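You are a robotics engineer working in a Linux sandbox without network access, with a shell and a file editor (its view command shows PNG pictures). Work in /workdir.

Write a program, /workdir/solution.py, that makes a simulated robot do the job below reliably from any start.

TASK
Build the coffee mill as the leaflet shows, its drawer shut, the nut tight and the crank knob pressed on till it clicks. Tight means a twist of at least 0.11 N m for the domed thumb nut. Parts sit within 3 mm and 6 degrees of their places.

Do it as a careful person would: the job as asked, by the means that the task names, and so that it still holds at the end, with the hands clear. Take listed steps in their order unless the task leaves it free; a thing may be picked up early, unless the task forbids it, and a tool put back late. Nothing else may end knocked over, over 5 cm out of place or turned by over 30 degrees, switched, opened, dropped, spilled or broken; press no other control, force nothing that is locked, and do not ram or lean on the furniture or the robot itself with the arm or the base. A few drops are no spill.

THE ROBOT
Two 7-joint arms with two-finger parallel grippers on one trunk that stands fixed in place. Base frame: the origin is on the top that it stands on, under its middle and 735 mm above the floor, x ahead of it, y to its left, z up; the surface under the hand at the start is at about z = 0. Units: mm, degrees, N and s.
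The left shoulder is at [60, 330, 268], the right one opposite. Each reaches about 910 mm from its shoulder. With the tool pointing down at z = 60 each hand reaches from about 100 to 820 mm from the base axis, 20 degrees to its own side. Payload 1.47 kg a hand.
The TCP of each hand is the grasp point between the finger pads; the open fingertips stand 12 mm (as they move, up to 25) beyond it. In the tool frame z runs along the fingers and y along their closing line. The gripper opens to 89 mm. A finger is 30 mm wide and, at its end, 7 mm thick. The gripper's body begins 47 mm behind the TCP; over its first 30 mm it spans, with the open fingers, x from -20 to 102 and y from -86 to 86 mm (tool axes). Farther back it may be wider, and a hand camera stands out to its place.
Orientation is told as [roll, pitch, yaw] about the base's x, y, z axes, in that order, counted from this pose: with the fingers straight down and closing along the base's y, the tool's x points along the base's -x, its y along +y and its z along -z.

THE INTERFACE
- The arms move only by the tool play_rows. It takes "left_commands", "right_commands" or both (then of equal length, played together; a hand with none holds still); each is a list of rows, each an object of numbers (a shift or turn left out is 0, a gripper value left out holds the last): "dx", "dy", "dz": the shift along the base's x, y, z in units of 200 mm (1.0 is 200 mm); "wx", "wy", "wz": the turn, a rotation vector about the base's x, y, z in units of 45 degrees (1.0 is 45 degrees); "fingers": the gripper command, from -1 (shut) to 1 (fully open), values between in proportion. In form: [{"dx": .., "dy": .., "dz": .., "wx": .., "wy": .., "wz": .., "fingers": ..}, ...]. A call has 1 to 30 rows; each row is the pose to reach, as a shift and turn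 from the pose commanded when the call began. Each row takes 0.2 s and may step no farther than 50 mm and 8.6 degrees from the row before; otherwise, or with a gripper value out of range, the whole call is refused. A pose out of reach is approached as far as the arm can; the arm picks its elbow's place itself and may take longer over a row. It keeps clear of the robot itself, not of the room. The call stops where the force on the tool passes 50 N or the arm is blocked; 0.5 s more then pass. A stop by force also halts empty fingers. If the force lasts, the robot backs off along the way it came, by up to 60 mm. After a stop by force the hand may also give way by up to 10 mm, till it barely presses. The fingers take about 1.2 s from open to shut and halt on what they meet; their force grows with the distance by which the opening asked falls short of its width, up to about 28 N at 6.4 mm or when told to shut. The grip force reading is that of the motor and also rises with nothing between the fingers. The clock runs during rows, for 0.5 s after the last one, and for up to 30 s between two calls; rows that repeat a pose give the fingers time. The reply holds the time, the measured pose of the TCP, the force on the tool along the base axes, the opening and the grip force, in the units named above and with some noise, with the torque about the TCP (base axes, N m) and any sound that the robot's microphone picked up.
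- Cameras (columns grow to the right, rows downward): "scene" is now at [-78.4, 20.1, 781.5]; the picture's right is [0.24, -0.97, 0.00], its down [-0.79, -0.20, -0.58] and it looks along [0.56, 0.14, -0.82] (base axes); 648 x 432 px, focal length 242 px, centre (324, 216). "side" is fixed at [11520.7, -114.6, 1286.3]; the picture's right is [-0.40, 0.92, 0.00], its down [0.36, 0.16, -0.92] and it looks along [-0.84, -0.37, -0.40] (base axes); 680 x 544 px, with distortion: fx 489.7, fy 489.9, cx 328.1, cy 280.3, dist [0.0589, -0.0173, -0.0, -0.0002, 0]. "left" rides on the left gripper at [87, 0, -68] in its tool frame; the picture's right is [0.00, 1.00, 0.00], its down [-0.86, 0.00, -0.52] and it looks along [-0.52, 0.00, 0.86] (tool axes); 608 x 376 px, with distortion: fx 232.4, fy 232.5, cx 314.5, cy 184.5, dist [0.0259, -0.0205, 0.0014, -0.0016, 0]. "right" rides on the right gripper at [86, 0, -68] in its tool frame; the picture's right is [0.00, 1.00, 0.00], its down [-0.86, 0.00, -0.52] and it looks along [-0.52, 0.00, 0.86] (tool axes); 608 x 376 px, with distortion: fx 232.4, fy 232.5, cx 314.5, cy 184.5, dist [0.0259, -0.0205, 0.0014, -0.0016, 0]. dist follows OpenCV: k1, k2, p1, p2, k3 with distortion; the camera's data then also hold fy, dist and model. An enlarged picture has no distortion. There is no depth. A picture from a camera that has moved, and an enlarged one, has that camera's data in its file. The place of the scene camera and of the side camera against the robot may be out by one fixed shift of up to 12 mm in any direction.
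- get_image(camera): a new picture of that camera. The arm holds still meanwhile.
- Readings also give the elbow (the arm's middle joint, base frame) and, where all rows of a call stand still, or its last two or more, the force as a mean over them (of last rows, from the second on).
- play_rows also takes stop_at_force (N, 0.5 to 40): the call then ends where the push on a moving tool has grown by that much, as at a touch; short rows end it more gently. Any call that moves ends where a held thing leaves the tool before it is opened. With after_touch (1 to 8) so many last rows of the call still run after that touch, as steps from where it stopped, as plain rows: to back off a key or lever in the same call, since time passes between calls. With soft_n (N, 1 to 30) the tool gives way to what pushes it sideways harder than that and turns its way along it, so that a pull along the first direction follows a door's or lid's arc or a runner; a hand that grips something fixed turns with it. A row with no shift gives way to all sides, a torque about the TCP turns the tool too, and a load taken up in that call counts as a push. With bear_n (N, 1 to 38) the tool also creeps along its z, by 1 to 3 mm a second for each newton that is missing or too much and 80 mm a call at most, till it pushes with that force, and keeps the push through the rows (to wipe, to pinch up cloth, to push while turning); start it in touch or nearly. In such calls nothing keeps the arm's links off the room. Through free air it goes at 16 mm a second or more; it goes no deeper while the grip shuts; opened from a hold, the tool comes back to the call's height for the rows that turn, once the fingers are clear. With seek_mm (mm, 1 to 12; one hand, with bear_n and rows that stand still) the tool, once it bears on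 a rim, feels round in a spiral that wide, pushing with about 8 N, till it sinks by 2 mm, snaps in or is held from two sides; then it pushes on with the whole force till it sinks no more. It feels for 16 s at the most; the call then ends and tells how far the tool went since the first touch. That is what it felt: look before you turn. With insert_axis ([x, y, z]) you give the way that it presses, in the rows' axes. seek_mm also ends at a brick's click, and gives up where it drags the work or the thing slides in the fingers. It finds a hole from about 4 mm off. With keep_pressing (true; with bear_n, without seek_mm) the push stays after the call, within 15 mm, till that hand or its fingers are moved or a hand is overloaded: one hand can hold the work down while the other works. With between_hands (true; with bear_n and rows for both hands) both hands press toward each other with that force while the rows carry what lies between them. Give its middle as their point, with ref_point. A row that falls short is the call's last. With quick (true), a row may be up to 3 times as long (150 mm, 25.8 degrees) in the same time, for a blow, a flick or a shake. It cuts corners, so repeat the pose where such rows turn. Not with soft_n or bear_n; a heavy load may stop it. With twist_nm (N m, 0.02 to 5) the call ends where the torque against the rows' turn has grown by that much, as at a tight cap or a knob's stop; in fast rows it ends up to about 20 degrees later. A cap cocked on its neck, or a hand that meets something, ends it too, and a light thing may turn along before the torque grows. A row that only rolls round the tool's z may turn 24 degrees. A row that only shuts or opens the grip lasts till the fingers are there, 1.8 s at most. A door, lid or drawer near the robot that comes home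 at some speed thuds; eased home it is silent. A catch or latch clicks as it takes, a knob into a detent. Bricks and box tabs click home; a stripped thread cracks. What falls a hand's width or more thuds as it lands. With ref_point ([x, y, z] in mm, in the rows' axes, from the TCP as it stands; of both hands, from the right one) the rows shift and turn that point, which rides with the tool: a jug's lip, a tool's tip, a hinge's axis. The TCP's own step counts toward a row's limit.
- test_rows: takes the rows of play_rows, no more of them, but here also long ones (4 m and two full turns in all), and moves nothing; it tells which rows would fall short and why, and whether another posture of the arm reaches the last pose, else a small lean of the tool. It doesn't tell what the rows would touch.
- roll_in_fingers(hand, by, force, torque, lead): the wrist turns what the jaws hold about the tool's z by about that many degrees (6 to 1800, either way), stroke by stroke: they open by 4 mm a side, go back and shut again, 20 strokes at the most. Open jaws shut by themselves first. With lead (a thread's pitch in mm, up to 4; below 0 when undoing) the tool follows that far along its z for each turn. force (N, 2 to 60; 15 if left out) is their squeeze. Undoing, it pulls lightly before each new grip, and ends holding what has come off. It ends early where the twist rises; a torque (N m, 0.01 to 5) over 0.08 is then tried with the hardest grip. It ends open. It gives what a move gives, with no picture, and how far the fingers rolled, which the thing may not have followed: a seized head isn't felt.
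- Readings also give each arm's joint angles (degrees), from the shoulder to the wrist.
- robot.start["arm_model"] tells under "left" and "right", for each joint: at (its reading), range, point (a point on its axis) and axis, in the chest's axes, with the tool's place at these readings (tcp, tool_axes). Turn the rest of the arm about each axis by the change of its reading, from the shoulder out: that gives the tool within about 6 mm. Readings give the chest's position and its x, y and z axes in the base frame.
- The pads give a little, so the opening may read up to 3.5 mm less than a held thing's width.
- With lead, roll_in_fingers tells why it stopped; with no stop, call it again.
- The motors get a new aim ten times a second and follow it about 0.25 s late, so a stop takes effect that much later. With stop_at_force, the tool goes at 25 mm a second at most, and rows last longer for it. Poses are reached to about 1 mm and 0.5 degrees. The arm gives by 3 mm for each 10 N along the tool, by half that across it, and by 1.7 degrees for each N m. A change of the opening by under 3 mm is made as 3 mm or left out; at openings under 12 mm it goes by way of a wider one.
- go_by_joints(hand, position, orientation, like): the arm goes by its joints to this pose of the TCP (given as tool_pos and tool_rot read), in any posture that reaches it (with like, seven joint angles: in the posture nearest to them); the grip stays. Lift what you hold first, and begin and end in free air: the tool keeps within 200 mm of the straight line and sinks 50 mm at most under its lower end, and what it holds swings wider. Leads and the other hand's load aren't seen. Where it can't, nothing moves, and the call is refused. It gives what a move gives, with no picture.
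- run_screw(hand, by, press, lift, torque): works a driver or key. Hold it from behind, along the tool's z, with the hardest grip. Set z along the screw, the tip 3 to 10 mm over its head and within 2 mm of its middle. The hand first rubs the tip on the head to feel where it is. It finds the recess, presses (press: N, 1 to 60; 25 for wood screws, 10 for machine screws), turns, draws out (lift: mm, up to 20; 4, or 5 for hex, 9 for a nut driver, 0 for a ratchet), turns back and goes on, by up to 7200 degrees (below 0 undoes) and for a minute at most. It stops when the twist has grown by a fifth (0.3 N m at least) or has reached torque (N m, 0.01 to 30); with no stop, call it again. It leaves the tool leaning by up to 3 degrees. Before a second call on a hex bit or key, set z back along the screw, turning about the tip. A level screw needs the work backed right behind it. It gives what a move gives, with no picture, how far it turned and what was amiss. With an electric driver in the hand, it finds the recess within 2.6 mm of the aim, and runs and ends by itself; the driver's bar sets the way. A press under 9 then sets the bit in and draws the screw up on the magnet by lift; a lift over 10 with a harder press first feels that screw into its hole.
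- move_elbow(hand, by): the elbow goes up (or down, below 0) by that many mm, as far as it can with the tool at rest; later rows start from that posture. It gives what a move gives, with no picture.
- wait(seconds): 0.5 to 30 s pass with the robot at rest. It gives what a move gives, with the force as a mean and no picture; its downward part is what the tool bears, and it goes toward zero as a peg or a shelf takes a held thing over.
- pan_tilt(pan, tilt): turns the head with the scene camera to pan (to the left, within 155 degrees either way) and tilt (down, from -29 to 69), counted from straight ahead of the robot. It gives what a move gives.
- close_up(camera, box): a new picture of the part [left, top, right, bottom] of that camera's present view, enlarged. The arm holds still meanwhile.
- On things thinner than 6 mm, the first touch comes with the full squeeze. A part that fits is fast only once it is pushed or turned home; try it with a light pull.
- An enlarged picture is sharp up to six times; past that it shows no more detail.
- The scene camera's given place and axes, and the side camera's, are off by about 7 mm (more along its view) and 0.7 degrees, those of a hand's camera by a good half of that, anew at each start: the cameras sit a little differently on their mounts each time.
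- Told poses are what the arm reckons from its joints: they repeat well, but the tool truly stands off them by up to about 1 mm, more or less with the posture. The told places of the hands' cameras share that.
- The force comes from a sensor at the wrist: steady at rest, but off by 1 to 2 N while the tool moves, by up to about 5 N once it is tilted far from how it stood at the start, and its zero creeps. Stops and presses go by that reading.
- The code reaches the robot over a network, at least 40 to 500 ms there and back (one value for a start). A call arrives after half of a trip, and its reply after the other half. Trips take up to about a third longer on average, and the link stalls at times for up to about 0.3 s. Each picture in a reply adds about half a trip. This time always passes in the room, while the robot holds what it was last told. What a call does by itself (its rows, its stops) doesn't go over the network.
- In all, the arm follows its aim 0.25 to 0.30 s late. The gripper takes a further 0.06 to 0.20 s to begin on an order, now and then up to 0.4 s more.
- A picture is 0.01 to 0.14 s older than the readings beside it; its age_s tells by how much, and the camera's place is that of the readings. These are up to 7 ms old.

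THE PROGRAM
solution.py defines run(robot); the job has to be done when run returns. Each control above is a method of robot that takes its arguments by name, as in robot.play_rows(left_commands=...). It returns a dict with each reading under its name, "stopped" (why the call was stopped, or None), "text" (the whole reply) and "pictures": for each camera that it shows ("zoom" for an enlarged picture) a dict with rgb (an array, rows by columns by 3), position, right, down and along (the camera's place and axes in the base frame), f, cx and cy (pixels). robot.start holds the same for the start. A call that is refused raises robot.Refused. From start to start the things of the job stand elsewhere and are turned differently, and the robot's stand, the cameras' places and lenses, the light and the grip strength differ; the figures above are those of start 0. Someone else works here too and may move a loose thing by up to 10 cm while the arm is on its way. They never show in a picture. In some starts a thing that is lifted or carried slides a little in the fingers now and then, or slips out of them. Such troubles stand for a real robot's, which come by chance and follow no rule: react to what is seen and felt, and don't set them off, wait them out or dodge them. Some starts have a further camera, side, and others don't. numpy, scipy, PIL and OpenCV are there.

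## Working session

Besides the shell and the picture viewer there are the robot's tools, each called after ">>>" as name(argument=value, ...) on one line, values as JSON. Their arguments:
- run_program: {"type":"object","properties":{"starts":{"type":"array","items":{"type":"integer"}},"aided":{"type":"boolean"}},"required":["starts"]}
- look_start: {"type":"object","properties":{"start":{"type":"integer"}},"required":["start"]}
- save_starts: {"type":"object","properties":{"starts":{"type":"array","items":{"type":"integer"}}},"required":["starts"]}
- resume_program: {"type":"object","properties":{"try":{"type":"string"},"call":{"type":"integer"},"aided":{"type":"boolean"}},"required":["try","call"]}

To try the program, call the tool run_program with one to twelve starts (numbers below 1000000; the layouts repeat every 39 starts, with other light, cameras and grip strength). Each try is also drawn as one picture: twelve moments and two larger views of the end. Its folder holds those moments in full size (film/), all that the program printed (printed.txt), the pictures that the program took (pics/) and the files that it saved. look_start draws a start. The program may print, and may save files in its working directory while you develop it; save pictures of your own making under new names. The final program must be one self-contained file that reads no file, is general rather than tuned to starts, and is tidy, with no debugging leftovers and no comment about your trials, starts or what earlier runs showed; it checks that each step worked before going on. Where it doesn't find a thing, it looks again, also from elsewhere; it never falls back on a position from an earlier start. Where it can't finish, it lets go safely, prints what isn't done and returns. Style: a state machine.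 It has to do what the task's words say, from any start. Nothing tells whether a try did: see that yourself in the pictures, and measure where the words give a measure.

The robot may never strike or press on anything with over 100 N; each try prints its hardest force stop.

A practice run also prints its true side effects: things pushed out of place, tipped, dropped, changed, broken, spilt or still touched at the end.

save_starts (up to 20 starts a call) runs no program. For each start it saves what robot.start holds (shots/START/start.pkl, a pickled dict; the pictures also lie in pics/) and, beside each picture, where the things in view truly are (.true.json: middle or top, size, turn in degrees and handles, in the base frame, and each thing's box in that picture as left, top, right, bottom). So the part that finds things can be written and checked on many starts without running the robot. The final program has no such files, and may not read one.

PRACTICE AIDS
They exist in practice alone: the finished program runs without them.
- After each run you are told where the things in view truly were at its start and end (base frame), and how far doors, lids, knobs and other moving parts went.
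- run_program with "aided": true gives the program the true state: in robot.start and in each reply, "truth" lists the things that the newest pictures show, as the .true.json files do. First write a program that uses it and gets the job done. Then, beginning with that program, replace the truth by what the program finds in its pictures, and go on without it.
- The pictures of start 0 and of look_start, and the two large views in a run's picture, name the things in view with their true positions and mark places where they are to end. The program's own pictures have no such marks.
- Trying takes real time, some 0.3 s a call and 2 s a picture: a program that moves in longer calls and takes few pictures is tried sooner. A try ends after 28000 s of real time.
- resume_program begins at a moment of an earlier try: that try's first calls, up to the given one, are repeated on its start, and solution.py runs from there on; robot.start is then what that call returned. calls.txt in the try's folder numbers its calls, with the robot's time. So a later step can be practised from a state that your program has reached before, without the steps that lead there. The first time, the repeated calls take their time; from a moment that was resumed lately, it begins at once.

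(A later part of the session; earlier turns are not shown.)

```bash
cd /workdir; cat src/a_base.py src/b_arm.py src/c_shapes.py
```

```text
"""Builds the coffee mill of the leaflet with one arm, its hand camera and the head camera."""
import itertools
from contextlib import suppress
from dataclasses import dataclass
from enum import Enum, auto
from functools import cache, cached_property

import cv2
import numpy as np
from scipy import ndimage, sparse
from scipy.spatial.transform import Rotation

# ---------------------------------------------------------------- poses (4 x 4, mm and degrees)

X, Y, Z = np.eye(3)
TOOL_DOWN = np.diag([-1.0, 1.0, -1.0, 1.0])


class Trouble(Exception):
    """A step did not work; the state machine looks again and decides what to do."""


class Slipped(Trouble):
    """The held part has left the fingers."""


class Twisted(Trouble):
    """The held part has taken another attitude in the fingers."""


class Refused(Trouble):
    """The robot would not make a move."""


class CaseMoved(Trouble):
    """The case is not where it was."""


def frame(at=(0, 0, 0), turn=(0, 0, 0)):
    pose = np.eye(4)
    pose[:3, :3] = Rotation.from_rotvec(np.array(turn, float), degrees=True).as_matrix()
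    pose[:3, 3] = at
    return pose


def spun(turn):
    return frame(turn=turn)


def over(axis, *angles):
    return [spun(angle * axis) for angle in angles]


def turned_about(pose, point, turn):
    return frame(point, turn) @ frame(-np.array(point)) @ pose


def placed(pose, at):
    pose = pose.copy()
    pose[:3, 3] = at
    return pose


def shifted(pose, by):
    return placed(pose, pose[:3, 3] + by)


def inverse(pose):
    return np.linalg.inv(pose)


def carry(pose, points):
    return np.asarray(points, float) @ np.swapaxes(pose[..., :3, :3], -1, -2) + (
        pose[:3, 3] if pose.ndim == 2 else pose[:, None, :3, 3])


def turn_between(start, end):
    return Rotation.from_matrix(end[..., :3, :3] @ np.swapaxes(start[..., :3, :3], -1, -2)).as_rotvec(degrees=True)


def blend(start, end, share):
    turned = spun(share * turn_between(start, end)) @ start
    return placed(turned, start[:3, 3] + share * (end[:3, 3] - start[:3, 3]))


def norm(vectors):
    return np.linalg.norm(vectors, axis=-1)


def unit(vectors):
    return vectors / (norm(vectors)[..., None] + 1e-12)


def heading(vector):
    return np.degrees(np.arctan2(vector[..., 1], vector[..., 0]))


def wrapped(angle, period=360):
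    return (angle + period / 2) % period - period / 2


def from_vertical(direction):
    return np.degrees(np.arccos(np.clip(unit(direction)[..., 2], -1, 1)))


def pointing_down(yaw, tilt=0.0, roll=0.0):
    """Tool axes. A positive tilt lowers the hand camera, a roll lowers one finger."""
    return spun(yaw * Z) @ spun(-tilt * Y) @ spun(roll * X) @ TOOL_DOWN


def line(start, end, step=45.0, turn_step=8.0):
    count = int(max(norm(end[:3, 3] - start[:3, 3]) / step, norm(turn_between(start, end)) / turn_step)) + 1
    return [blend(start, end, (i + 1) / count) for i in range(count)]


# ---------------------------------------------------------------- the arm

FULL_GAP = 89.0
CAMERA_IN_TOOL = np.array([[0, -0.8565, -0.5162, 86.7], [1, 0, 0, 0], [0, -0.5162, 0.8565, -68], [0, 0, 0, 1]])


def finger_reach(gap):
    """How far the fingertips stand beyond the TCP at this opening."""
    return np.sqrt(55 ** 2 - (gap / 2 - 9) ** 2) - 30.04


class Chain:
    """Kinematics of one arm, for many postures at once."""

    def __init__(self, model, chest):
        self.zero = np.array(model['at'])
        self.limits = np.array(model['range']).T
        self.points = np.array(model['point']) + chest
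        self.axes = unit(np.array(model['axis']))
        self.tool = frame(np.array(model['tcp']) + chest, Rotation.from_matrix(
            np.array(model['tool_axes']).T).as_rotvec(degrees=True))
        self.shoulder = self.points[0]

    def forward(self, joints):
        """Tool poses, and a point on and the direction of each joint's axis."""
        moved = np.tile(np.eye(4), (len(joints), 1, 1))
        points, axes = [], []
        for point, axis, angle in zip(self.points, self.axes, np.radians(joints - self.zero).T):
            points.append(moved[:, :3, :3] @ point + moved[:, :3, 3])
            axes.append(moved[:, :3, :3] @ axis)
            cross = np.cross(np.eye(3), axis)
            link = np.tile(np.eye(4), (len(joints), 1, 1))
            link[:, :3, :3] += np.sin(angle)[:, None, None] * cross + (1 - np.cos(angle))[:, None, None] * (cross @ cross)
            link[:, :3, 3] = point - link[:, :3, :3] @ point
            moved = moved @ link
        return moved @ self.tool, np.stack(points, 1), np.stack(axes, 1)

    def solve(self, targets, joints, rounds=30):
        """Joint angles near the given ones, with the elbow's swing kept, and whether they reach the targets."""
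        joints = np.array(joints, float)
        for _ in range(rounds):
            tools, points, axes = self.forward(joints)
            miss = np.hstack([targets[:, :3, 3] - tools[:, :3, 3], 3.5 * turn_between(tools, targets)])
            if np.abs(miss).max() < 0.05:
                break
            rates = np.concatenate([np.cross(axes, tools[:, None, :3, 3] - points), 200 * axes], 2)
            rates[:, 2] = 0
            pull = np.linalg.solve(np.swapaxes(rates, 1, 2) @ rates + 30 * np.eye(6), miss[..., None])
            change = np.degrees(rates @ pull)[..., 0]
            joints += change * np.minimum(1, 25 / (np.abs(change).max(1, keepdims=True) + 1e-9))
            joints[:, :6] = np.clip(joints[:, :6], *self.limits[:, :6])
        return joints, np.abs(miss).max(1) < 0.5

    def upright(self, targets):
        """The postures with the elbow up and the wrist unflipped."""
        joints = np.tile([0.0, 10, 0, 100, 0, 70, 0], (len(targets), 1))
        wrist = targets[:, :3, 3] - 247 * targets[:, :3, 2] - self.shoulder
        joints[:, 0] = heading(wrist) * self.axes[0, 2]
        tools, _, axes = self.forward(joints)
        joints[:, 6] = (turn_between(tools, targets) * axes[:, 6]).sum(1)
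        joints, reached = self.solve(targets, joints)
        joints[:, 6] = wrapped(joints[:, 6])
        return joints, reached

    def slack(self, joints):
        """Degrees left to the nearest joint limit or to a stretched elbow or wrist."""
        to_limit = np.minimum(joints - self.limits[0], self.limits[1] - joints).min(1)
        return np.minimum(to_limit, np.minimum(joints[:, 3] - 22, joints[:, 5] - 10))


class Arm:
    """One arm, moved by absolute poses. `goal` follows the pose that was last commanded. `load` names the part that it
    holds, at `load_pose` in the tool frame and with the opening `load_gap`."""

    def __init__(self, robot, side):
        self.robot, self.side = robot, side
        self.load = self.load_pose = self.load_gap = None
        self.chain = Chain(robot.start['arm_model'][side], np.array(robot.start['chest position']))
        self.read(robot.start)
        self.goal = self.pose

    def read(self, reply):
        angles = Rotation.from_euler('xyz', reply[self.side + '_tool_rot'], degrees=True)
        self.pose = frame(reply[self.side + '_tool_pos'], angles.as_rotvec(degrees=True)) @ TOOL_DOWN
        self.joints = np.array(reply[self.side + '_joint angles'])
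        self.force = np.array(reply[self.side + '_force'])
        self.moment = np.array(reply[self.side + '_moment'])
        self.gap = reply[self.side + '_finger_gap']
        self.text = reply['text']

    def call(self, control, **arguments):
        try:
            reply = getattr(self.robot, control)(**arguments)
        except self.robot.Refused as refusal:
            raise Refused(f'{control} was refused: {refusal}')
        self.read(reply)
        stopped = reply['stopped'] or ''
        if self.load and ('left the tool' in stopped or self.gap < min(self.load_gap / 2, 2.5)):
            self.goal = self.pose
            raise Slipped(f'the {self.load} slipped out of the fingers')
        if self.load and abs(self.gap - self.load_gap) > 5:
            self.goal, self.load_gap = self.pose, self.gap
            raise Twisted(f'the {self.load} twisted in the fingers')
        return stopped

    def give_up_goal(self, reason):
        self.goal = self.pose
        raise Trouble(reason)

    def play(self, poses, gap=None, **options):
        """Runs through the poses; tells whether a touch or a twist ended that early."""
        for first in range(0, len(poses), 30):
            batch, rows = poses[first:first + 30], []
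            for pose in batch:
                values = np.r_[(pose[:3, 3] - self.goal[:3, 3]) / 200, turn_between(self.goal, pose) / 45]
                rows.append(dict(zip(('dx', 'dy', 'dz', 'wx', 'wy', 'wz'), values.tolist())))
                if gap is not None:
                    rows[-1]['fingers'] = float(np.clip(2 * gap / FULL_GAP - 1, -1, 1))
            stopped = self.call('play_rows', **{self.side + '_commands': rows}, **options)
            if 'as much as was asked' in stopped:
                way = [pose for ends in zip([self.goal] + batch, batch) for pose in line(*ends, 0.2, 0.2)]
                self.goal = min(way, key=self.distance_to)
                return True
            if 'left the tool' in stopped:
                self.goal = self.pose
                return self.move(poses[-1], gap=gap, **options)
            if stopped:
                self.give_up_goal(stopped)
            self.goal = batch[-1]
            if 'out of reach' in self.text and self.distance_to(self.goal) > 3:
                self.give_up_goal('a pose was out of reach')
        return False

    def distance_to(self, pose):
        return norm(pose[:3, 3] - self.pose[:3, 3]) + norm(turn_between(self.pose, pose))

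    def move(self, *targets, step=45.0, **options):
        return self.play([pose for ends in zip((self.goal,) + targets, targets) for pose in line(*ends, step)], **options)

    def feel(self, target, force, step=4.0):
        """Goes toward the target; tells whether something was touched on the way."""
        return self.move(target, step=step, stop_at_force=force)

    def settle(self, target, swing=1.6):
        """Arrives with a fading shake, which frees the joints from their friction."""
        way = target[:3, 3] - self.chain.shoulder
        across = unit(np.cross(Z, way))
        shake = swing * (across + np.cross(across, Z) + 0.6 * Z)
        poses = [shifted(target, share * shake) for share in (1, -0.8, 0.55, -0.3, 0)]
        self.play(line(self.goal, poses[0]) + poses[1:])

    def grip(self, gap):
        self.play([self.goal], gap)

    def rest(self):
        self.call('wait', seconds=0.5)

    def roll(self, by, **options):
        """Turns what lies between the fingers, stroke by stroke."""
        self.call('roll_in_fingers', hand=self.side, by=by, **options)
        self.goal = self.pose

    def swing(self, target, joints):
        angles = Rotation.from_matrix((spun(0.01 * (X + Y)) @ target @ TOOL_DOWN)[:3, :3]).as_euler('xyz', degrees=True)
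        stopped = self.call('go_by_joints', hand=self.side, position=target[:3, 3].tolist(),
                            orientation=angles.tolist(), like=joints.tolist())
        if stopped or self.distance_to(target) > 5:
            self.give_up_goal(stopped or 'a pose was out of reach')
        self.goal = target


# ---------------------------------------------------------------- shapes

def box_distance(points, half):
    beyond = np.abs(points) - half
    return norm(np.maximum(beyond, 0)) + np.minimum(beyond.max(-1), 0)


class Block:
    faces = np.array([[0, 2, 3, 1], [4, 5, 7, 6], [0, 1, 5, 4], [2, 6, 7, 3], [0, 4, 6, 2], [1, 3, 7, 5]])

    def __init__(self, xs, ys, zs, pose=np.eye(4)):
        self.pose = pose @ frame(np.mean([xs, ys, zs], 1))
        self.half = np.ptp([xs, ys, zs], axis=1) / 2
        self.corners = carry(self.pose, self.half * np.array(list(itertools.product((-1, 1), repeat=3)))[:, ::-1])

    def distance(self, points):
        return box_distance(carry(inverse(self.pose), points), self.half)


class Turned:
    """A body of revolution about z; its profile of (radius, height) runs counterclockwise."""

    def __init__(self, profile, pose=np.eye(4), sides=32):
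        self.pose, self.profile = pose, np.array(profile, float)
        angles = np.arange(sides) * 2 * np.pi / sides
        self.corners = carry(pose, [(max(r, 1e-3) * np.cos(a), max(r, 1e-3) * np.sin(a), z) for r, z in profile for a in angles])
        grid = np.arange(len(self.corners)).reshape(-1, sides)
        faces = np.stack([grid, np.roll(grid, -1, 1), np.roll(grid, (-1, -1), (0, 1)), np.roll(grid, -1, 0)], -1)
        self.faces = (faces if profile[0][0] else faces[:-1]).reshape(-1, 4)

    def distance(self, points):
        local = carry(inverse(self.pose), points)
        offset = np.c_[norm(local[:, :2]) + 1e-6, local[:, 2] + 1e-6][:, None] - self.profile
        run = np.roll(self.profile, -1, 0) - self.profile
        share = np.clip((offset * run).sum(2) / (run * run).sum(1), 0, 1)
        level = offset[..., 1] / (run[:, 1] + 1e-12)
        crossings = ((level >= 0) & (level < 1) & (level * run[:, 0] > offset[..., 0])).sum(1)
        return norm(offset - share[..., None] * run).min(1) * np.where(crossings % 2, -1, 1)


class Shape:
    """A union of solids, with samples along its edges and over its skin."""

    def __init__(self, *solids, spacing=2.0):
        self.solids, self.sketches = solids, {}
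        self.corners = np.vstack([solid.corners for solid in solids])
        firsts = np.cumsum([0] + [len(solid.corners) for solid in solids])
        faces = np.vstack([solid.faces + first for solid, first in zip(solids, firsts)])
        self.middle = (self.corners.max(0) + self.corners.min(0)) / 2
        self.half = self.corners.max(0) - self.middle
        self.radius = norm(self.corners - self.middle).max()
        self.triangles = self.corners[np.vstack([faces[:, :3], faces[:, [0, 2, 3]]])]
        quads = self.corners[faces]
        areas = np.cross(quads[:, 2] - quads[:, 0], quads[:, 3] - quads[:, 1]) / 2
        self.sample_edges(faces, unit(areas), spacing)
        chance = np.random.default_rng(0)
        chosen = quads[chance.choice(len(quads), 200, p=norm(areas) / norm(areas).sum())]
        u, v = chance.random((2, 200, 1))
        self.skin = (1 - v) * ((1 - u) * chosen[:, 0] + u * chosen[:, 1]) + v * ((1 - u) * chosen[:, 3] + u * chosen[:, 2])

    def sample_edges(self, faces, normals, spacing):
        owners, samples = {}, []
        for face, normal in zip(faces, normals):
            for ends in zip(face, np.roll(face, -1)):
                owners.setdefault(tuple(sorted(ends)), []).append(normal)
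        for (first, last), pair in owners.items():
            run = self.corners[last] - self.corners[first]
            count = int(np.ceil((norm(run) - 0.05) / spacing))
            samples += [(self.corners[first] + (i + 0.5) / count * run, run / count, *pair) for i in range(count)]
        points, runs, left, right = np.array(samples).transpose(1, 0, 2)
        in_corner = self.distance(points + 0.3 * (left + right)) < 0
        in_seam = np.minimum(self.distance(points + 0.3 * (left - right)), self.distance(points + 0.3 * (right - left))) < 0
        real = in_corner | ~in_seam | ((left * right).sum(1) > 0.1)
        self.points, self.runs, self.left, self.right = points[real], runs[real], left[real], right[real]

    def distance(self, points):
        return np.min([solid.distance(points) for solid in self.solids], 0)

    def hides(self, eye, points):
        """Which of the points lie behind the shape."""
        fans, rays = self.triangles - eye, points - eye
        sides = np.cross(np.roll(fans, -1, 1), np.roll(fans, -2, 1))
        volume = (fans[:, 0] * sides[:, 0]).sum(1)
        facing = volume < -1e-6
        shares = (sides[facing] / volume[facing, None, None]) @ rays.T
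        return ((shares.min(1) >= 0) & (shares.sum(1) > 1 + 0.5 / norm(rays))).any(0)

    def outline(self, eye):
        """The samples of the silhouette and of the sharp edges that this eye sees, and the edges' runs there."""
        left, right = (((eye - self.points) * normals).sum(1) > 0 for normals in (self.left, self.right))
        sharp = (self.left * self.right).sum(1) < 0.75
        shown = np.flatnonzero((left != right) | (sharp & left))
        shown = shown[~self.hides(eye, self.points[shown])]
        return self.points[shown], self.runs[shown]

    def sketch(self, eye):
        """A thinned outline, remembered for about this direction of view."""
        direction = tuple(np.round(6 * unit(eye - self.middle)))
        if direction not in self.sketches:
            points, runs = self.outline(self.middle + 400 * unit(np.array(direction)))
            every = np.linspace(0, len(points) - 1, min(len(points), 70)).astype(int)
            self.sketches[direction] = points[every], runs[every]
        return self.sketches[direction]


FINGER_BALLS = np.array(
    [(x, 3.5, -back, 3.5) for x in (-11.5, -5.75, 0, 5.75, 11.5) for back in (3.5, 10, 18, 27, 35)]
    + [(x, 8, -back, 6) for x in (-2, 2) for back in (17, 27, 38)]
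    + [(0, out, -back, 10) for out, back in ((9, 46), (23, 55), (39, 62))])
BODY_BALLS = np.array(
    [(x, y, -61, 14) for x in (-13, 0, 13) for y in (-29, -7, 7, 29)]
    + [(x, side * y, -92, radius) for x, y, radius in ((0, 14, 33), (-44, 12, 24)) for side in (-1, 1)]
    + [(0, 0, -125, 44), (0, 0, -165, 48), (45, 0, -101, 10), (62, 0, -91, 10), (92, 0, -76, 23)])


def hand_balls(poses, gaps):
    """The centres and radii of balls that fill the gripper and its camera, at each pose and opening."""
    gaps = np.broadcast_to(gaps, len(poses))[:, None, None]
    finger = FINGER_BALLS[:, :3] + gaps / 2 * Y + finger_reach(gaps) * Z
    body = np.broadcast_to(BODY_BALLS[:, :3], (len(poses), len(BODY_BALLS), 3))
    radii = np.r_[FINGER_BALLS[:, 3], FINGER_BALLS[:, 3], BODY_BALLS[:, 3]]
    return carry(poses, np.hstack([finger, finger * (1, -1, 1), body])), radii


def fingertips(gap, grow=0.0):
    """The solids of the two fingertips, as the camera sees them."""
    sizes = ((14.7, 0, 2.1, 2.3), (15.6, 2.1, 7.1, 2.55), (7.3, 7.1, 14.1, 11.4))
    return [Block((-half - grow, half + grow), (gap / 2 + inner - grow / 2, gap / 2 + outer + grow),
                  (finger_reach(gap) - 39, finger_reach(gap) - short + grow), spun(turn * Z))
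            for half, inner, outer, short in sizes for turn in (0, 180)]


def gripper_screen(gap):
    links = [Block((-12, 12), (min(gap / 2, gap / 4 + 7), gap / 2 + 50), (-46, finger_reach(gap) - 39), side) for side in over(Z, 0, 180)]
    return Shape(*fingertips(gap, 0.8), *links, Block((-20, 20), (-80, 80), (-110, -46)), spacing=100)
```

```bash
cd /workdir; cat src/d_kit.py src/e_plan.py
```

```text
# ---------------------------------------------------------------- the kit

BOARD_HALF = np.array([384.0, 274.0])
BOARD_HEIGHT = 9.0
CASE_HEIGHT = 98.0
CRANK_ARM = 78.1
SPINDLE_TIP = np.array([0, 0, 109.0])
PIN_TIP = np.array([CRANK_ARM, 0, 25])
DOME_CENTRE, DOME_RADIUS = np.array([0, 0, 9.6]), 11.4
DRAWER_KNOB = np.array([0, -25.6, 25])

ON_BOARD = {'board': np.eye(4), 'rim': np.eye(4), 'easel': frame((0, 75, 0)), 'stand': frame((-160, 0, 0)), 'rests': frame((266.5, -140, 0)),
            'case': frame((0, -45, 0)), 'spindle': frame((-160, 0, 18))}
CASE_TOP = Shape(Block((-60, 60), (-58, 58), (90.4, 98)), Turned([(20.6, 98), (20.62, 98), (20.62, 98.02), (20.6, 98.02)]))
FIXTURES = {
    'table': Shape(Block((0, 1300), (-800, 800), (-50, 0)), spacing=2000),
    'board': Shape(Block((-390, 390), (-280, 280), (-BOARD_HEIGHT, 0)), spacing=2000),
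    'rim': Shape(*(Block(xs, ys, (0, 5), side) for xs, ys in (((384, 390), (-280, 280)), ((-384, 384), (274, 280)))
                   for side in over(Z, 0, 180)), spacing=2000),
    'easel': Shape(Block((-212, 212), (0, 60), (0, 300), spun(-27 * X)), Block((-212, 212), (60, 195), (0, 200)), spacing=50),
    'stand': Shape(Block((-20, 20), (-20, 20), (0, 18))),
    'rests': Shape(*(Block((x - 4, x + 4), (-20, 20), (0, 8)) for x in (-39, 39))),
    'case': Shape(*CASE_TOP.solids, Block((-61.5, 61.5), (-53, 59.5), (0, 10)), Block((-54, 54), (-52, 52), (56, 90.4)),
                  Block((-54, -30.25), (-52, 52), (10, 56)), Block((30.25, 54), (-52, 52), (10, 56)),
                  Block((-30.25, 30.25), (44, 52), (10, 56))),
    'finished mill': Shape(Turned([(0, 0), (50, 0), (50, 160), (20, 205), (0, 205)], sides=8), spacing=2000),
    'other hand': Shape(Block((-70, 115), (-70, 70), (-310, -35)), Block((-16, 16), (-35, 35), (-35, 25)), spacing=2000),
}
GROUND = ('table', 'board')


@dataclass
class Hold:
    """Where the pads may meet a part: y of the pose is their closing line, z their usual way in. The fingertips go
    `depth` beyond that point. The hand may tilt about the closing line within `tilts`, and meet the point at one of the
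    `offsets` from the pads' middle. A hold that is not firm only serves to move the part about."""
    at: tuple
    width: float
    depth: float
    yaw: float = 0.0
    roll: float = 0.0
    cost: float = 0.0
    tilts: tuple = (0, 180)
    offsets: tuple = (0, -6, 6, -11, 11)
    is_firm: bool = True

    @property
    def pose(self):
        return placed(pointing_down(self.yaw, 0, self.roll), self.at)


@dataclass
class Seat:
    """A part's place in the case's frame. The other figures are distances from there, back along the way in: where it
    arrives, where it first meets its guide, between which it may be let go, and within which it is past all that could
    catch it. A `centred` part sets the loose spindle upright on its way. `sag` is a point of the part and the turn about
    it by which it may tip once let go."""
    pose: np.ndarray
    guide: str
    arrive: float
    entry: float
    let_go: tuple = (0.0, 0.0)
    past: float = 5.0
    lift_cost: float = 0.25
    centred: bool = False
    is_level: bool = False
    sag: tuple = None

    @property
    def back(self):
        return -Y if self.is_level else Z

    @property
    def sags(self):
        return [np.eye(4)] + [turned_about(np.eye(4), self.sag[0], share * self.sag[1]) for share in (0.5, 1) if self.sag]


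@dataclass
class Part:
    """`attitudes` are the turns, from upright, in which it can lie, the usual one first. `play`, `droop` and `wobble` tell
    how far it is usually off in the fingers: in mm along the pads, and in degrees about their closing line and toward a pad.
    `clarity` is the agreement with a picture that it has at the least when its pose is right."""
    shape: Shape
    tone: str
    seat: Seat
    holds: list
    attitudes: list
    is_round: bool = True
    is_mirror: bool = False
    play: float = 2.0
    droop: float = 0.15
    wobble: float = 0.02
    clarity: float = 0.7


PARTS = {
    'drawer': Part(
        Shape(Block((-29.4, -25.9), (0, 94), (0, 43)), Block((25.9, 29.4), (0, 94), (0, 43)),
              Block((-25.9, 25.9), (0, 3.5), (0, 43)), Block((-25.9, 25.9), (90.5, 94), (0, 43)),
              Block((-25.9, 25.9), (3.5, 90.5), (0, 3.5)), Block((-35.8, 35.8), (-6, 0), (0, 49.5)),
              Turned([(0, 6), (4.2, 6), (4.2, 14), (8.8, 18), (8.8, 25.6), (0, 25.6)], frame((0, 0, 25), 90 * X), 16)),
        'warm', Seat(frame((0, -52, 11.8)), 'case', 115, 94, (48, 69), lift_cost=0.5, is_level=True, sag=((0, 80, 0), 6 * X)),
        [Hold((0, y, 31), 59, 8, yaw, cost=cost) for yaw in (90, 270) for y, cost in ((27, 0), (45, 6))]
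        + [Hold((x, -3, 47), 6, 3, yaw, cost=40, tilts=(30, 60), offsets=(0,), is_firm=False) for x in (-33.5, 33.5) for yaw in (0, 180)],
        over(Y, 0, 90, -90, 180), is_round=False, play=0.05, droop=0.05, clarity=0.5),
    'spindle': Part(
        Shape(Turned([(0, -16), (4, -16), (4, 0), (11, 0), (11, 3), (5, 3), (5, 91), (0, 91)], sides=24),
              Block((-3.2, 3.2), (-3.2, 3.2), (91, 99)), Turned([(0, 99), (3, 99), (3, 108), (2, 109), (0, 109)], sides=16)),
        'steel', Seat(frame((0, 0, 78)), 'case', 58, 16),
        [Hold((0, 0, 78), 10, 9), Hold((0, 0, 55), 10, 5, cost=2)], over(Y, 94.4), droop=1, clarity=0.6),
    'cone': Part(
        Shape(Turned([(5.5, 0), (13.5, 0), (9, 25), (5.5, 25)])),
        'dark', Seat(frame((0, 0, 81)), 'spindle', 124, 106, (6, 34), centred=True),
        [Hold((0, 0, 17), 22, 4, tilts=(0, 20)), Hold((0, 0, 11), 25.5, 7, cost=8, tilts=(30, 50), offsets=(-11, 11)),
         Hold((0, 0, 8), 26, 5, cost=8, tilts=(70, 180))], over(Y, 0, 100.2, 180), wobble=1),
    'ring burr': Part(
        Shape(Turned([(15.5, 0), (20, 0), (20, 29.4), (19.4, 30), (14.2, 30)])),
        'dark', Seat(frame((0, 0, 78)), 'case', 127, 20, (0, 14)),
        [Hold((0, 0, 24), 40, 4), Hold((0, 0, 15), 40, 5, cost=2)], over(Y, 0, 90, 180)),
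    'hopper': Part(
        Shape(Turned([(20.8, 0), (25, 0), (25, 11), (34.4, 18.3), (44.5, 33.5), (45.8, 44), (42.7, 44), (41.3, 34.5),
                      (32, 20.5), (20.8, 12)], sides=48)),
        'warm', Seat(frame((0, 0, 98)), 'case', 110, 10),
        [Hold((0, 43, 39), 5.5, 4, yaw, roll) for yaw, roll in ((0, -6), (180, 6))]
        + [Hold((0, 0, 5), 50, 4, cost=10, tilts=(110, 180), is_firm=False)], over(Y, 0, 59.8, 180), droop=3, wobble=4),
    'lid': Part(
        Shape(Turned([(5.6, 0), (41, 0), (41, 5.5), (46.4, 5.5), (46.4, 8.6), (13.1, 14.7), (13.1, 24), (5.6, 24)], sides=48)),
        'warm', Seat(frame((0, 0, 136.5)), 'spindle', 70, 50.5, past=3, centred=True),
        [Hold((0, 0, 20.5), 26.2, 4)], over(Y, 0, 180, 160)),
    'setting ring': Part(
        Shape(Turned([(5.6, 0), (17, 0), (17, 7.3), (16.1, 8.2), (5.6, 8.2)])),
        'warm', Seat(frame((0, 0, 160.5)), 'spindle', 46, 26.5), [Hold((0, 0, 5.5), 34, 3.2)], over(Y, 0, 90)),
    'crank': Part(
        Shape(Block((-11, -3.7), (-11, 11), (0, 8)), Block((3.7, 11), (-11, 11), (0, 8)),
              Block((-3.7, 3.7), (-11, -3.7), (0, 8)), Block((-3.7, 3.7), (3.7, 11), (0, 8)), Block((11, 70), (-5.7, 5.7), (0, 8)),
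              Turned([(0, 0), (10, 0), (10, 8), (3.5, 8), (3.5, 25), (0, 25)], frame((CRANK_ARM, 0, 0)), 24)),
        'warm', Seat(frame((0, 0, 169)), 'spindle', 38, 18, sag=((9, 0, 0), 10 * Y)),
        [Hold((x, 0, 5.5), width, 3.2, yaw, cost=cost) for yaw in (0, 180) for x, width, cost in ((0, 22, 0), (34, 11.4, 8))]
        + [Hold((CRANK_ARM, 0, 17), 7, 5, yaw, cost=20, is_firm=False) for yaw in range(0, 360, 30)],
        over(X, 0, 30, -30, 90, -90), is_round=False, droop=3, clarity=0.8),
    'nut': Part(
        Shape(Turned([(0, 10), (4, 10), (4, 0), (11.2, 0), (11.2, 12), (9.5, 16), (5.3, 19), (0, 20)])),
        'steel', Seat(frame((0, 0, 183)), 'spindle', 22, 4, past=2.5), [Hold((0, 0, 9), 22.4, 5)], over(Y, 0, 88, 180), is_mirror=True, clarity=0.6),
    'knob': Part(
        Shape(Turned([(3.6, 0), (8.65, 0), (8.65, 5.6), (13.1, 19.5), (13.6, 26.2), (10.1, 35), (0.01, 35), (0.01, 18), (3.6, 18)])),
        'red', Seat(frame((CRANK_ARM, 0, 178.5)), 'crank', 32, 15.5, past=8), [Hold((0, 0, 23), 27, 8)], over(Y, 77.4, 0, 180), droop=2, wobble=3),
}
SHAPES = {**FIXTURES, **{name: part.shape for name, part in PARTS.items()}}


# ---------------------------------------------------------------- free ways

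AMPLE_ROOM = 45.0
STAND_OFF = 65.0


def tightness(room, least, penalty):
    return np.where(room > least, np.maximum(10 - room, 0) ** 2 / 8, penalty)


class Bench(dict):
    """The poses of the things that are known to stand on the table, by name."""

    def room(self, centres, radii, names=None):
        """The distance from each set of balls to the nearest of the named things, or of all."""
        radii = np.broadcast_to(radii, centres.shape[:-1])
        room = np.full(radii.shape, AMPLE_ROOM)
        for name in self.keys() if names is None else self.keys() & set(names):
            shape, local = SHAPES[name], carry(inverse(self[name]), centres)
            near = box_distance(local - shape.middle, shape.half) - radii < room
            room[near] = np.minimum(room[near], shape.distance(local[near]) - radii[near])
        return room.min(-1)

    def sight(self, eyes, point, names=None):
        """How far the lines from the eyes to the point pass from the things."""
        return self.room(eyes[:, None] + np.linspace(0, 0.88, 30)[:, None] * (point - eyes)[:, None], 0.0, names)


def cheapest_way(cost, start, end):
    """The cells of the cheapest way across a grid, after the first; none if it is barred."""
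    cell = np.arange(cost.size).reshape(cost.shape)
    pairs = ((cell[:-1], cell[1:], 1.0), (cell[:, :-1], cell[:, 1:], 0.8),
             (cell[:-1, :-1], cell[1:, 1:], 1.3), (cell[:-1, 1:], cell[1:, :-1], 1.3))
    first, second = (np.concatenate([pair[i].ravel() for pair in pairs]) for i in (0, 1))
    lengths = np.concatenate([np.full(pair[0].size, pair[2]) for pair in pairs])
    graph = sparse.csr_matrix((lengths * (cost.flat[first] + cost.flat[second]), (first, second)), (cost.size,) * 2)
    total, before = sparse.csgraph.dijkstra(graph, False, cell[end], return_predecessors=True)
    way = [cell[start]]
    while np.isfinite(total[way[-1]]) and way[-1] != cell[end]:
        way.append(before[way[-1]])
    return way[1:]


class Hand(Arm):
    """An arm that finds its way among the things."""

    def __init__(self, robot, side, bench):
        super().__init__(robot, side)
        self.bench = bench

    def hand_room(self, poses, gaps, names=None):
        return self.bench.room(*hand_balls(poses, gaps), names)

    def arm_room(self, joints, reached):
        _, points, axes = self.chain.forward(joints)
        elbow, wrist, flange = points[:, 3], points[:, 4], points[:, 6]
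        forearm = axes[:, 4] * ((elbow - wrist) * axes[:, 4]).sum(1, keepdims=True)
        centres = [wrist + share * forearm for share in np.linspace(0, 1, 8)] + [elbow, flange, flange + 60 * axes[:, 6]]
        room = self.bench.room(np.stack(centres, 1), 58.0)
        return np.where(reached & (self.chain.slack(joints) > 4), room, -np.inf)

    def strain(self, poses):
        """What it costs the arm to reach each pose; infinite where it cannot."""
        joints, reached = self.chain.upright(poses)
        room, slack = self.arm_room(joints, reached), self.chain.slack(joints)
        cost = np.maximum(25 - slack, 0) ** 2 / 20 + np.maximum(30 - room, 0) / 3 + np.abs(joints[:, 6]) / 60
        return np.where(room > 5, cost, np.inf)

    def toll(self, joints, reached=True):
        """What passing through each posture costs. A load is kept low and over the board, where a fall does least harm."""
        poses = self.chain.forward(joints)[0]
        room = np.minimum(self.hand_room(poses, self.gap), self.arm_room(joints, reached))
        wanted, risk = 40, 0
        if self.load:
            room = np.minimum(room, self.bench.room(carry(poses @ self.load_pose, SHAPES[self.load].skin), 3.0))
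            beyond = box_distance(carry(inverse(self.bench['board']), poses[:, :3, 3])[:, :2], BOARD_HALF - 60)
            wanted, risk = 22, poses[:, 2, 3] / 40 * (1 + np.maximum(beyond, 0) / 20)
        return np.where(room > 0, 1 + risk + np.maximum(wanted - room, 0) ** 2 / 4, np.inf)

    def route(self, origin, target):
        """The postures along a free way to the target, found among all heights over the direct swing."""
        (first, last), _ = self.chain.upright(np.array([origin, target]))
        fine = self.chain.forward(np.linspace(first, last, 21))[0]
        count = 20 * max(norm(np.diff(fine[:, :2, 3], axis=0)).max() / 28, norm(turn_between(fine[:-1], fine[1:])).max() / 7.5)
        swing = np.linspace(first, last, int(count) + 2)
        ends = origin[2, 3], target[2, 3]
        levels = np.union1d(np.arange(min(ends), max(*ends, 440) + 1, 20), ends)
        poses = np.repeat(self.chain.forward(swing)[0], len(levels), 0)
        poses[:, 2, 3] = np.tile(levels, len(swing))
        joints, reached = self.chain.solve(poses, np.repeat(swing, len(levels), 0))
        toll = self.toll(joints, reached).reshape(len(swing), -1)
        start, end = (0, np.searchsorted(levels, ends[0])), (-1, np.searchsorted(levels, ends[1]))
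        toll[start] = toll[end] = 1
        return joints[cheapest_way(toll, start, end)]

    def follow(self, way, target):
        """Goes along the way in as few joint moves as are no worse than it."""
        tolls = self.toll(way)
        while len(way):
            for count in range(len(way), 0, -1):
                short = self.toll(np.linspace(self.joints, way[count - 1], 2 * count + 1)[2:])
                if count == 1 or short.max() <= 1.3 * tolls[:count].max() + 2 and short.mean() <= 1.15 * tolls[:count].mean() + 1:
                    break
            poses = list(self.chain.forward(way[:count])[0])
            if count == len(way):
                poses[-1] = target
            if self.distance_to(poses[-1]) < 60:
                self.move(poses[-1], step=25)
            else:
                try:
                    self.swing(poses[-1], way[count - 1])
                except Refused:
                    self.move(*poses)
            way, tolls = way[count:], tolls[count:]

    def travel(self, *choices):
        """Goes to the first of the poses to which there is a free way; if it is hemmed in, it first steps aside."""
        steps = [-self.goal[:3, 2]] + [spin[:3, 0] + 0.2 * Z for spin in over(Z, *range(0, 360, 45))]
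        lanes = [np.array(line(self.goal, shifted(self.goal, 80 * step), 10)) for step in steps]
        tolls = np.array([self.toll(*self.chain.upright(lane)).sum() for lane in lanes])
        for lane in [[]] + [list(lanes[i]) for i in np.argsort(tolls)[:3] if np.isfinite(tolls[i])]:
            for target in choices:
                way = self.route([self.goal, *lane][-1], target)
                if len(way):
                    self.play(lane)
                    return self.follow(way, target)
        raise Trouble('no free way was found')

    def face(self, point, distance, direction):
        """Goes to where the camera sees the point from that far, looking along the direction as nearly as it can."""
        poses = np.array([pointing_down(yaw, tilt) for yaw in range(0, 360, 15) for tilt in range(-50, 91, 10)])
        in_tool = CAMERA_IN_TOOL[:3, 3] + distance * np.array([-np.sin(0.3), 0, np.cos(0.3)])
        poses[:, :3, 3] = point - poses[:, :3, :3] @ in_tool
        eyes = (poses @ CAMERA_IN_TOOL)[:, :3, 3]
        cost = 60 * norm(unit(point - eyes) - unit(np.array(direction, float))) + 3 * self.strain(poses)
        cost += 3 * np.maximum(12 - self.bench.sight(eyes, point, ['easel']), 0)
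        cost[self.hand_room(poses, self.gap) < 25] = np.inf
        self.travel(*(poses[i] for i in np.argsort(cost)[:8] if np.isfinite(cost[i])))

    def choose(self, poses, gaps, names=None, costs=0.0):
        """The pose that is easiest to reach and keeps the hand clear of the named things, also at the stand-off."""
        costs = costs + self.strain(poses) + self.strain(poses @ frame(-STAND_OFF * Z)) / 2
        for back in (0, STAND_OFF / 2, STAND_OFF):
            costs += tightness(self.hand_room(poses @ frame(-back * Z), gaps, names), 1.0, np.inf)
        if not np.isfinite(costs).any():
            raise Trouble('there is no room for the hand')
        return poses[costs.argmin()]

    def park(self):
        """Goes up and out to its own side, where it hides nothing."""
        outward = np.sign(self.chain.shoulder[1])
        pose = placed(pointing_down(180 + 20 * outward), self.chain.shoulder + (300, 110 * outward, 150))
        if 'case' in self.bench:
            self.travel(pose)
        else:
            self.move(placed(self.goal, np.r_[self.goal[:2, 3], max(self.goal[2, 3], 400)]))
            self.swing(pose, self.chain.upright(pose[None])[0][0])
```

```bash
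cd /workdir; cat src/f_vision.py
```

```text
# ---------------------------------------------------------------- pictures

LYING = (3, 3, 0.1, 0.1, 0.1, 5)
LEANING = (4, 4, 5, 12, 12, 6)


def sample(image, pixels):
    """The image's values at pixels of the shape (rows, columns, 2)."""
    return cv2.remap(image, pixels.astype(np.float32), None, cv2.INTER_LINEAR, borderMode=cv2.BORDER_REPLICATE)


def blurred(image, sigma):
    return cv2.GaussianBlur(image, (0, 0), sigma)


class Picture:
    """An undistorted picture, taken from `pose`. `screens` are shapes, with their poses, that may hide things."""

    def __init__(self, data, pose, screens=()):
        self.rgb, self.pose, self.screens = data['rgb'].astype(np.float32), pose, list(screens)
        self.focal, self.centre = data['f'], np.array([data['cx'], data['cy']]) - 0.5
        self.shades = blurred(np.sqrt(self.rgb + 4), 0.8)

    def project(self, points):
        local = carry(inverse(self.pose), points)
        return self.focal * local[..., :2] / np.maximum(local[..., 2:], 1) + self.centre

    def contains(self, pixels, margin=4):
        return ((pixels > margin) & (pixels < np.array(self.rgb.shape[1::-1]) - margin)).all(-1)

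    def scale(self, point):
        """Pixels to the millimetre at this point."""
        return self.focal / norm(point - self.pose[:3, 3])

    def shows(self, points):
        shown = self.contains(self.project(points))
        for shape, pose in self.screens:
            local, eye = carry(inverse(pose), points), carry(inverse(pose), self.pose[:3, 3])
            near = shown & (norm(np.cross(unit(local - eye), shape.middle - eye)) < shape.radius)
            if near.any():
                shown[near] = ~shape.hides(eye, local[near])
        return shown

    def outline(self, shape, pose):
        """The samples of the outline that are in view, and the edges' runs there."""
        points, runs = shape.outline(carry(inverse(pose), self.pose[:3, 3]))
        points, runs = carry(pose, points), runs @ pose[:3, :3].T
        shown = self.shows(points)
        return points[shown], runs[shown]

    def normals(self, points, runs):
        """The normals of these runs in the picture, and their lengths in pixels."""
        runs = self.project(points + runs / 2) - self.project(points - runs / 2)
        return unit(runs) @ [[0, -1], [1, 0]], norm(runs)

    def contrast(self, points, normals, lengths, reach):
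        """The strength of the edge across each normal, at whole pixels from -reach to reach."""
        steps, tangents = np.arange(-reach - 1, reach + 2), normals @ [[0, 1], [-1, 0]]
        lines = self.project(points)[:, None] + normals[:, None] * steps[:, None]
        along = (tangents * np.maximum(lengths, 4)[:, None])[:, None]
        shades = np.mean([sample(self.shades, lines + share * along) for share in (-0.5, -0.25, 0, 0.25, 0.5)], 0)
        return norm(shades[:, 2:] - shades[:, :-2])

    @cached_property
    def tints(self):
        """Hue (red over green) and lightness against those of the felt, which is the greenest thing in view."""
        logs = np.log(blurred(self.rgb, 1.3) + 6)
        hue, light = logs[..., 0] - logs[..., 1], logs[..., 1]
        felt = hue <= np.percentile(hue, 6)
        return np.dstack([hue - np.median(hue[felt]), light - np.median(light[felt])])

    def tone_map(self, tone):
        """How well each pixel suits a part of this tone; from 0 to 1."""
        hue, light = self.tints[..., 0], self.tints[..., 1]
        warm, dark = np.clip((hue - 0.12) / 0.1, 0, 1), np.clip((-light - 0.3) / 0.3, 0, 1)
        pale = warm * np.clip((0.6 - hue) / 0.15, 0, 1)
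        return {'warm': warm, 'red': np.clip((hue - 0.4) / 0.15, 0, 1), 'dark': np.maximum(dark, 0.5 * pale),
                'steel': np.maximum(pale, 0.6 * dark)}[tone]

    def edge_maps(self, slack):
        """For eight directions of the normal, how clear an edge lies within `slack` pixels; from 0 to 1."""
        across, down = (cv2.Sobel(self.shades, -1, *order, scale=0.25) for order in ((1, 0), (0, 1)))
        disc, maps = cv2.getStructuringElement(cv2.MORPH_ELLIPSE, (2 * int(slack) + 1,) * 2), []
        offsets = np.mgrid[-6:7, -6:7]
        for angle in np.arange(8) * np.pi / 8:
            cos, sin = np.cos(angle), np.sin(angle)
            streak = np.exp(-(offsets[1] * cos + offsets[0] * sin) ** 2 / 0.6 - (offsets ** 2).sum(0) / 18)
            normal, tangent = (norm(cv2.filter2D(slope, -1, streak / streak.sum()))
                               for slope in (across * cos + down * sin, down * cos - across * sin))
            clear = np.clip((normal - 1.5 * tangent - 0.3) / 0.9, 0, 1).astype(np.float32)
            maps.append(blurred(cv2.dilate(clear, disc), 0.4 + 0.4 * slack))
        return np.array(maps)

    def pixels(self, points, shifts):
        """Row and column of each point after each shift; the picture's corner stands for all that is outside."""
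        local = carry(inverse(self.pose), points).astype(np.float32) + (shifts @ self.pose[:3, :3]).astype(np.float32)[:, None]
        columns, rows = (self.focal * local[..., i] / local[..., 2] + (self.centre[i] + 0.5) for i in (0, 1))
        inside = (rows >= 0) & (rows < self.rgb.shape[0]) & (columns >= 0) & (columns < self.rgb.shape[1])
        return (rows * inside).astype(int), (columns * inside).astype(int)

    def likeness(self, maps, points, runs, shifts):
        """How well the edge maps match an outline after each shift."""
        normals, lengths = self.normals(points, runs)
        directions = np.round(heading(normals) / 22.5).astype(int) % 8
        return maps[(directions, *self.pixels(points, shifts))] @ lengths / (lengths.sum() + 1e-6)

    def mirror_likeness(self, pose, shifts):
        """How well the picture shows the nut's dome after each shift: it is green, like the felt round it, where it
        mirrors the felt, and only there."""
        centre = carry(pose, DOME_CENTRE)
        view = unit(self.pose[:3, 3] - centre)
        side = unit(np.cross(view, X))
        disc = grid(*[np.linspace(-1.35, 1.35, 19)] * 2) @ [side, np.cross(view, side)]
        disc = disc[norm(disc) < 1.36]
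        facing = np.sqrt(np.maximum(1 - norm(disc) ** 2, 0))
        rise = 2 * facing * (disc[:, 2] + facing * view[2]) - view[2]
        shines = np.clip(rise / 0.3 + 1.5, 0, 1)
        seen = np.clip((self.tints[..., 0][self.pixels(centre + DOME_RADIUS * disc, shifts)] - 0.15) / 0.12, 0, 1)
        return 1.1 * seen @ (shines / shines.sum() - (1 - shines) / (1 - shines).sum())

    def agreement(self, shape, pose):
        """The share of the visible outline that lies on edges of the picture; rare directions count for more."""
        points, runs = self.outline(shape, pose)
        normals, lengths = self.normals(points, runs)
        if not len(points):
            return 0.0
        near = int(0.35 * self.scale(pose[:3, 3])) + 1
        strength = self.contrast(points, normals, lengths, 3 * near + 2)
        on_edge = strength[:, 2 * near + 2:4 * near + 3].max(1)
        directions = np.round(heading(normals) / 45).astype(int) % 4
        weights = lengths / np.sqrt(np.bincount(directions, lengths)[directions] + 1e-6)
        return np.clip((on_edge - 1.2 * np.median(strength, 1) - 0.1) / 0.4, 0, 1) @ weights / weights.sum()

    def edge_errors(self, shape, pose, reach):
        """How far the picture's edges lie off the outline, in pixels: the points, the errors, their weights and
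        how they change with a shift of each point."""
        points, runs = self.outline(shape, pose)
        normals, lengths = self.normals(points, runs)
        if not len(points):
            return points, lengths, lengths, points
        reach = int(reach * self.scale(pose[:3, 3])) + 3
        strength = self.contrast(points, normals, lengths, reach)
        before, middle, after = strength[:, :-2], strength[:, 1:-1], strength[:, 2:]
        steps = np.arange(1 - reach, reach)
        peaks = np.where((middle > before) & (middle >= after), middle, 0)
        best = np.arange(len(points)), (np.minimum(peaks, 3) * np.exp(-(steps / reach) ** 2)).argmax(1)
        errors = steps[best[1]] + np.clip((before - after)[best] / (2 * (before - 2 * middle + after)[best] - 1e-9), -1, 1)
        weights = np.clip((peaks[best] - 0.25) / 1.2, 0, 1) * np.minimum(lengths / 8, 1)
        local = carry(inverse(self.pose), points)
        slopes = np.c_[normals, -(normals * local[:, :2]).sum(1) / local[:, 2]] * self.focal / local[:, 2:]
        return points, errors, weights, slopes @ self.pose[:3, :3].T


def pose_rates(pose, points, slopes):
    """How edge errors change with a shift and a turn (degrees) of the pose along and about its own axes."""
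    return np.hstack([slopes @ pose[:3, :3], np.radians(np.cross(points - pose[:3, 3], slopes)) @ pose[:3, :3]])


def robust_step(rates, errors, weights, spread, offset, width):
    """The change of the parameters that explains most errors, held to a prior that lies `offset` behind."""
    step, stiffness = np.zeros(len(spread)), 1 / np.square(spread)
    for _ in range(6):
        trust = weights / (1 + ((errors - rates @ step) / width) ** 2)
        step = np.linalg.solve(rates.T @ (rates * trust[:, None]) + np.diag(stiffness), rates.T @ (trust * errors) - stiffness * offset)
    return step


def fit(shape, pose, picture, spread, about=None, reaches=(2, 1.5, 1, 0.6, 0.4)):
    """Moves the shape onto the picture's edges. `spread` is how far it may be off, along and about the axes of `about`."""
    about = frame(carry(pose, shape.middle)) if about is None else about
    within, moved = inverse(about) @ pose, np.zeros(6)
    for reach in reaches:
        points, errors, weights, slopes = picture.edge_errors(shape, about @ within, reach)
        width = 0.6 + 0.25 * reach * picture.scale(pose[:3, 3])
        step = robust_step(pose_rates(about, points, slopes), errors, weights, spread, moved, width)
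        about, moved = about @ frame(step[:3], step[3:]), moved + step
    return about @ within


def seek(picture, shape, poses, shifts, spread, about=None):
    """The pose that fits best, sought at all shifts from each of the poses, and its agreement with the picture."""
    maps, found = picture.edge_maps(0.9 * picture.scale(poses[0][:3, 3])), []
    for pose in poses:
        points, runs = picture.outline(shape, pose)
        if len(points):
            every = slice(None, None, len(points) // 150 + 1)
            match = picture.likeness(maps, points[every], runs[every], shifts)
            found.append((match.max(), shifted(pose, shifts[match.argmax()])))
    fits = [fit(shape, pose, picture, spread, about) for _, pose in sorted(found, key=lambda entry: -entry[0])[:2]]
    return max([(pose, picture.agreement(shape, pose)) for pose in fits] or [(poses[0], 0.0)], key=lambda entry: entry[1])


def seek_mirror(picture, shape, pose, reach):
    """Like `seek`, for the nut: it is found by what it mirrors. From close by its edges tell its attitude; they are faint
    when it stands."""
    shifts = square(reach, 0.5)
    match = picture.mirror_likeness(pose, shifts)
    pose = shifted(pose, shifts[match.argmax()])
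    if match.max() < 0.55:
        return pose, 0.0
    yaws = [0] if abs(pose[2, 2]) > 0.9 else range(0, 360, 15)
    fitted, agreement = seek(picture, shape, [turned_about(pose, carry(pose, shape.middle), yaw * Z) for yaw in yaws], square(4, 1), LYING)
    if pose[2, 2] < 0.9:
        return fitted, agreement
    is_far = picture.scale(pose[:3, 3]) < 5
    return pose, min(max(agreement + 0.15, is_far * match.max()), 1)


def resting(shape, turn, at, floor):
    """The pose in which the shape, so turned, lies on the floor with its middle over `at`."""
    pose = turn @ frame(-shape.middle)
    return shifted(pose, (at[0], at[1], floor - carry(pose, shape.corners)[:, 2].min()))


def grid(*axes):
    return np.stack(np.meshgrid(*axes, indexing='ij'), -1).reshape(-1, len(axes))


def square(reach, step, height=0.0):
    """Shifts over a level square, and up and down by `height`."""
    steps, levels = (step * np.arange(-int(far / step), int(far / step) + 1) for far in (reach, height))
    return grid(steps, steps, levels)


def find_board(picture):
    """The board's pose, from its felt and the easel's place on it; and how well that fits, from 0 to 1."""
    xs, ys, near = np.arange(0, 1300, 5), np.arange(-800, 800, 5), np.arange(-520, 521, 5)
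    pixels = picture.project(grid(xs, ys, [BOARD_HEIGHT])).reshape(len(xs), len(ys), 2)
    green = np.clip(2 - sample(picture.tints[..., 0], pixels) / 0.08, -1, 1) * picture.contains(pixels)
    found = []
    for yaw in range(0, 360, 2):
        local = carry(spun(-yaw * Z), grid(near, near, [0]))[:, :2]
        outside = box_distance(local, BOARD_HALF)
        easel = box_distance(local - ON_BOARD['easel'][:2, 3] - (0, 90), (212, 90)) < 0
        pattern = np.select([easel, outside < 0, outside < 40], [-1.0, 1.0, -1.0]) * np.where(outside > -40, 2, 1)
        match = cv2.filter2D(green, -1, pattern.reshape(len(near), -1) / np.abs(pattern).sum(), borderType=cv2.BORDER_CONSTANT)
        row, column = np.unravel_index(match.argmax(), match.shape)
        found.append((match.max(), xs[row], ys[column], yaw))
    match, x, y, yaw = max(found)
    return frame((x, y, BOARD_HEIGHT), yaw * Z), match


def search(picture, part, turns, places, floor, count=3):
    """The likeliest poses, apart from each other, of a part that lies at one of the places in one of the turns."""
    shape, slack = part.shape, 1.6 * picture.scale(np.r_[places.mean(0), floor])
    maps = np.vstack([picture.edge_maps(slack), picture.tone_map(part.tone)[None]])
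    cover = np.zeros(maps.shape[1:], np.uint8)
    cover[0, 0] = 1
    for screen, pose in picture.screens:
        for solid in screen.solids:
            cv2.fillConvexPoly(cover, cv2.convexHull(picture.project(carry(pose, solid.corners)).astype(np.int32)), 1)
    maps[:, cover > 0] = 0.3
    tiles, found = np.round(places / 90), []
    for tile in np.unique(tiles, axis=0):
        offsets = np.c_[places - 90 * tile, np.zeros(len(places))][(tiles == tile).all(1)]
        for turn in turns:
            pose = resting(part.shape, turn, 90 * tile, floor)
            suits = maps[8][picture.pixels(carry(pose, [shape.middle] if part.is_mirror else shape.skin[:30]), offsets)].mean(1)
            if suits.max() > 0.4:
                points, runs = shape.sketch(carry(inverse(pose), picture.pose[:3, 3]))
                shifts = offsets[suits > 0.4]
                match = picture.mirror_likeness(pose, shifts) if part.is_mirror else (
                    picture.likeness(maps, carry(pose, points), runs @ pose[:3, :3].T, shifts) * np.sqrt(suits[suits > 0.4]))
                found.append((match.max(), shifted(pose, shifts[match.argmax()])))
    chosen = []
    for match, pose in sorted(found, key=lambda entry: -entry[0]):
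        if len(chosen) < count and all(norm(carry(pose, shape.skin[0]) - carry(other, shape.skin[0])) > 12 for _, other in chosen):
            chosen.append((match, pose))
    return chosen
```

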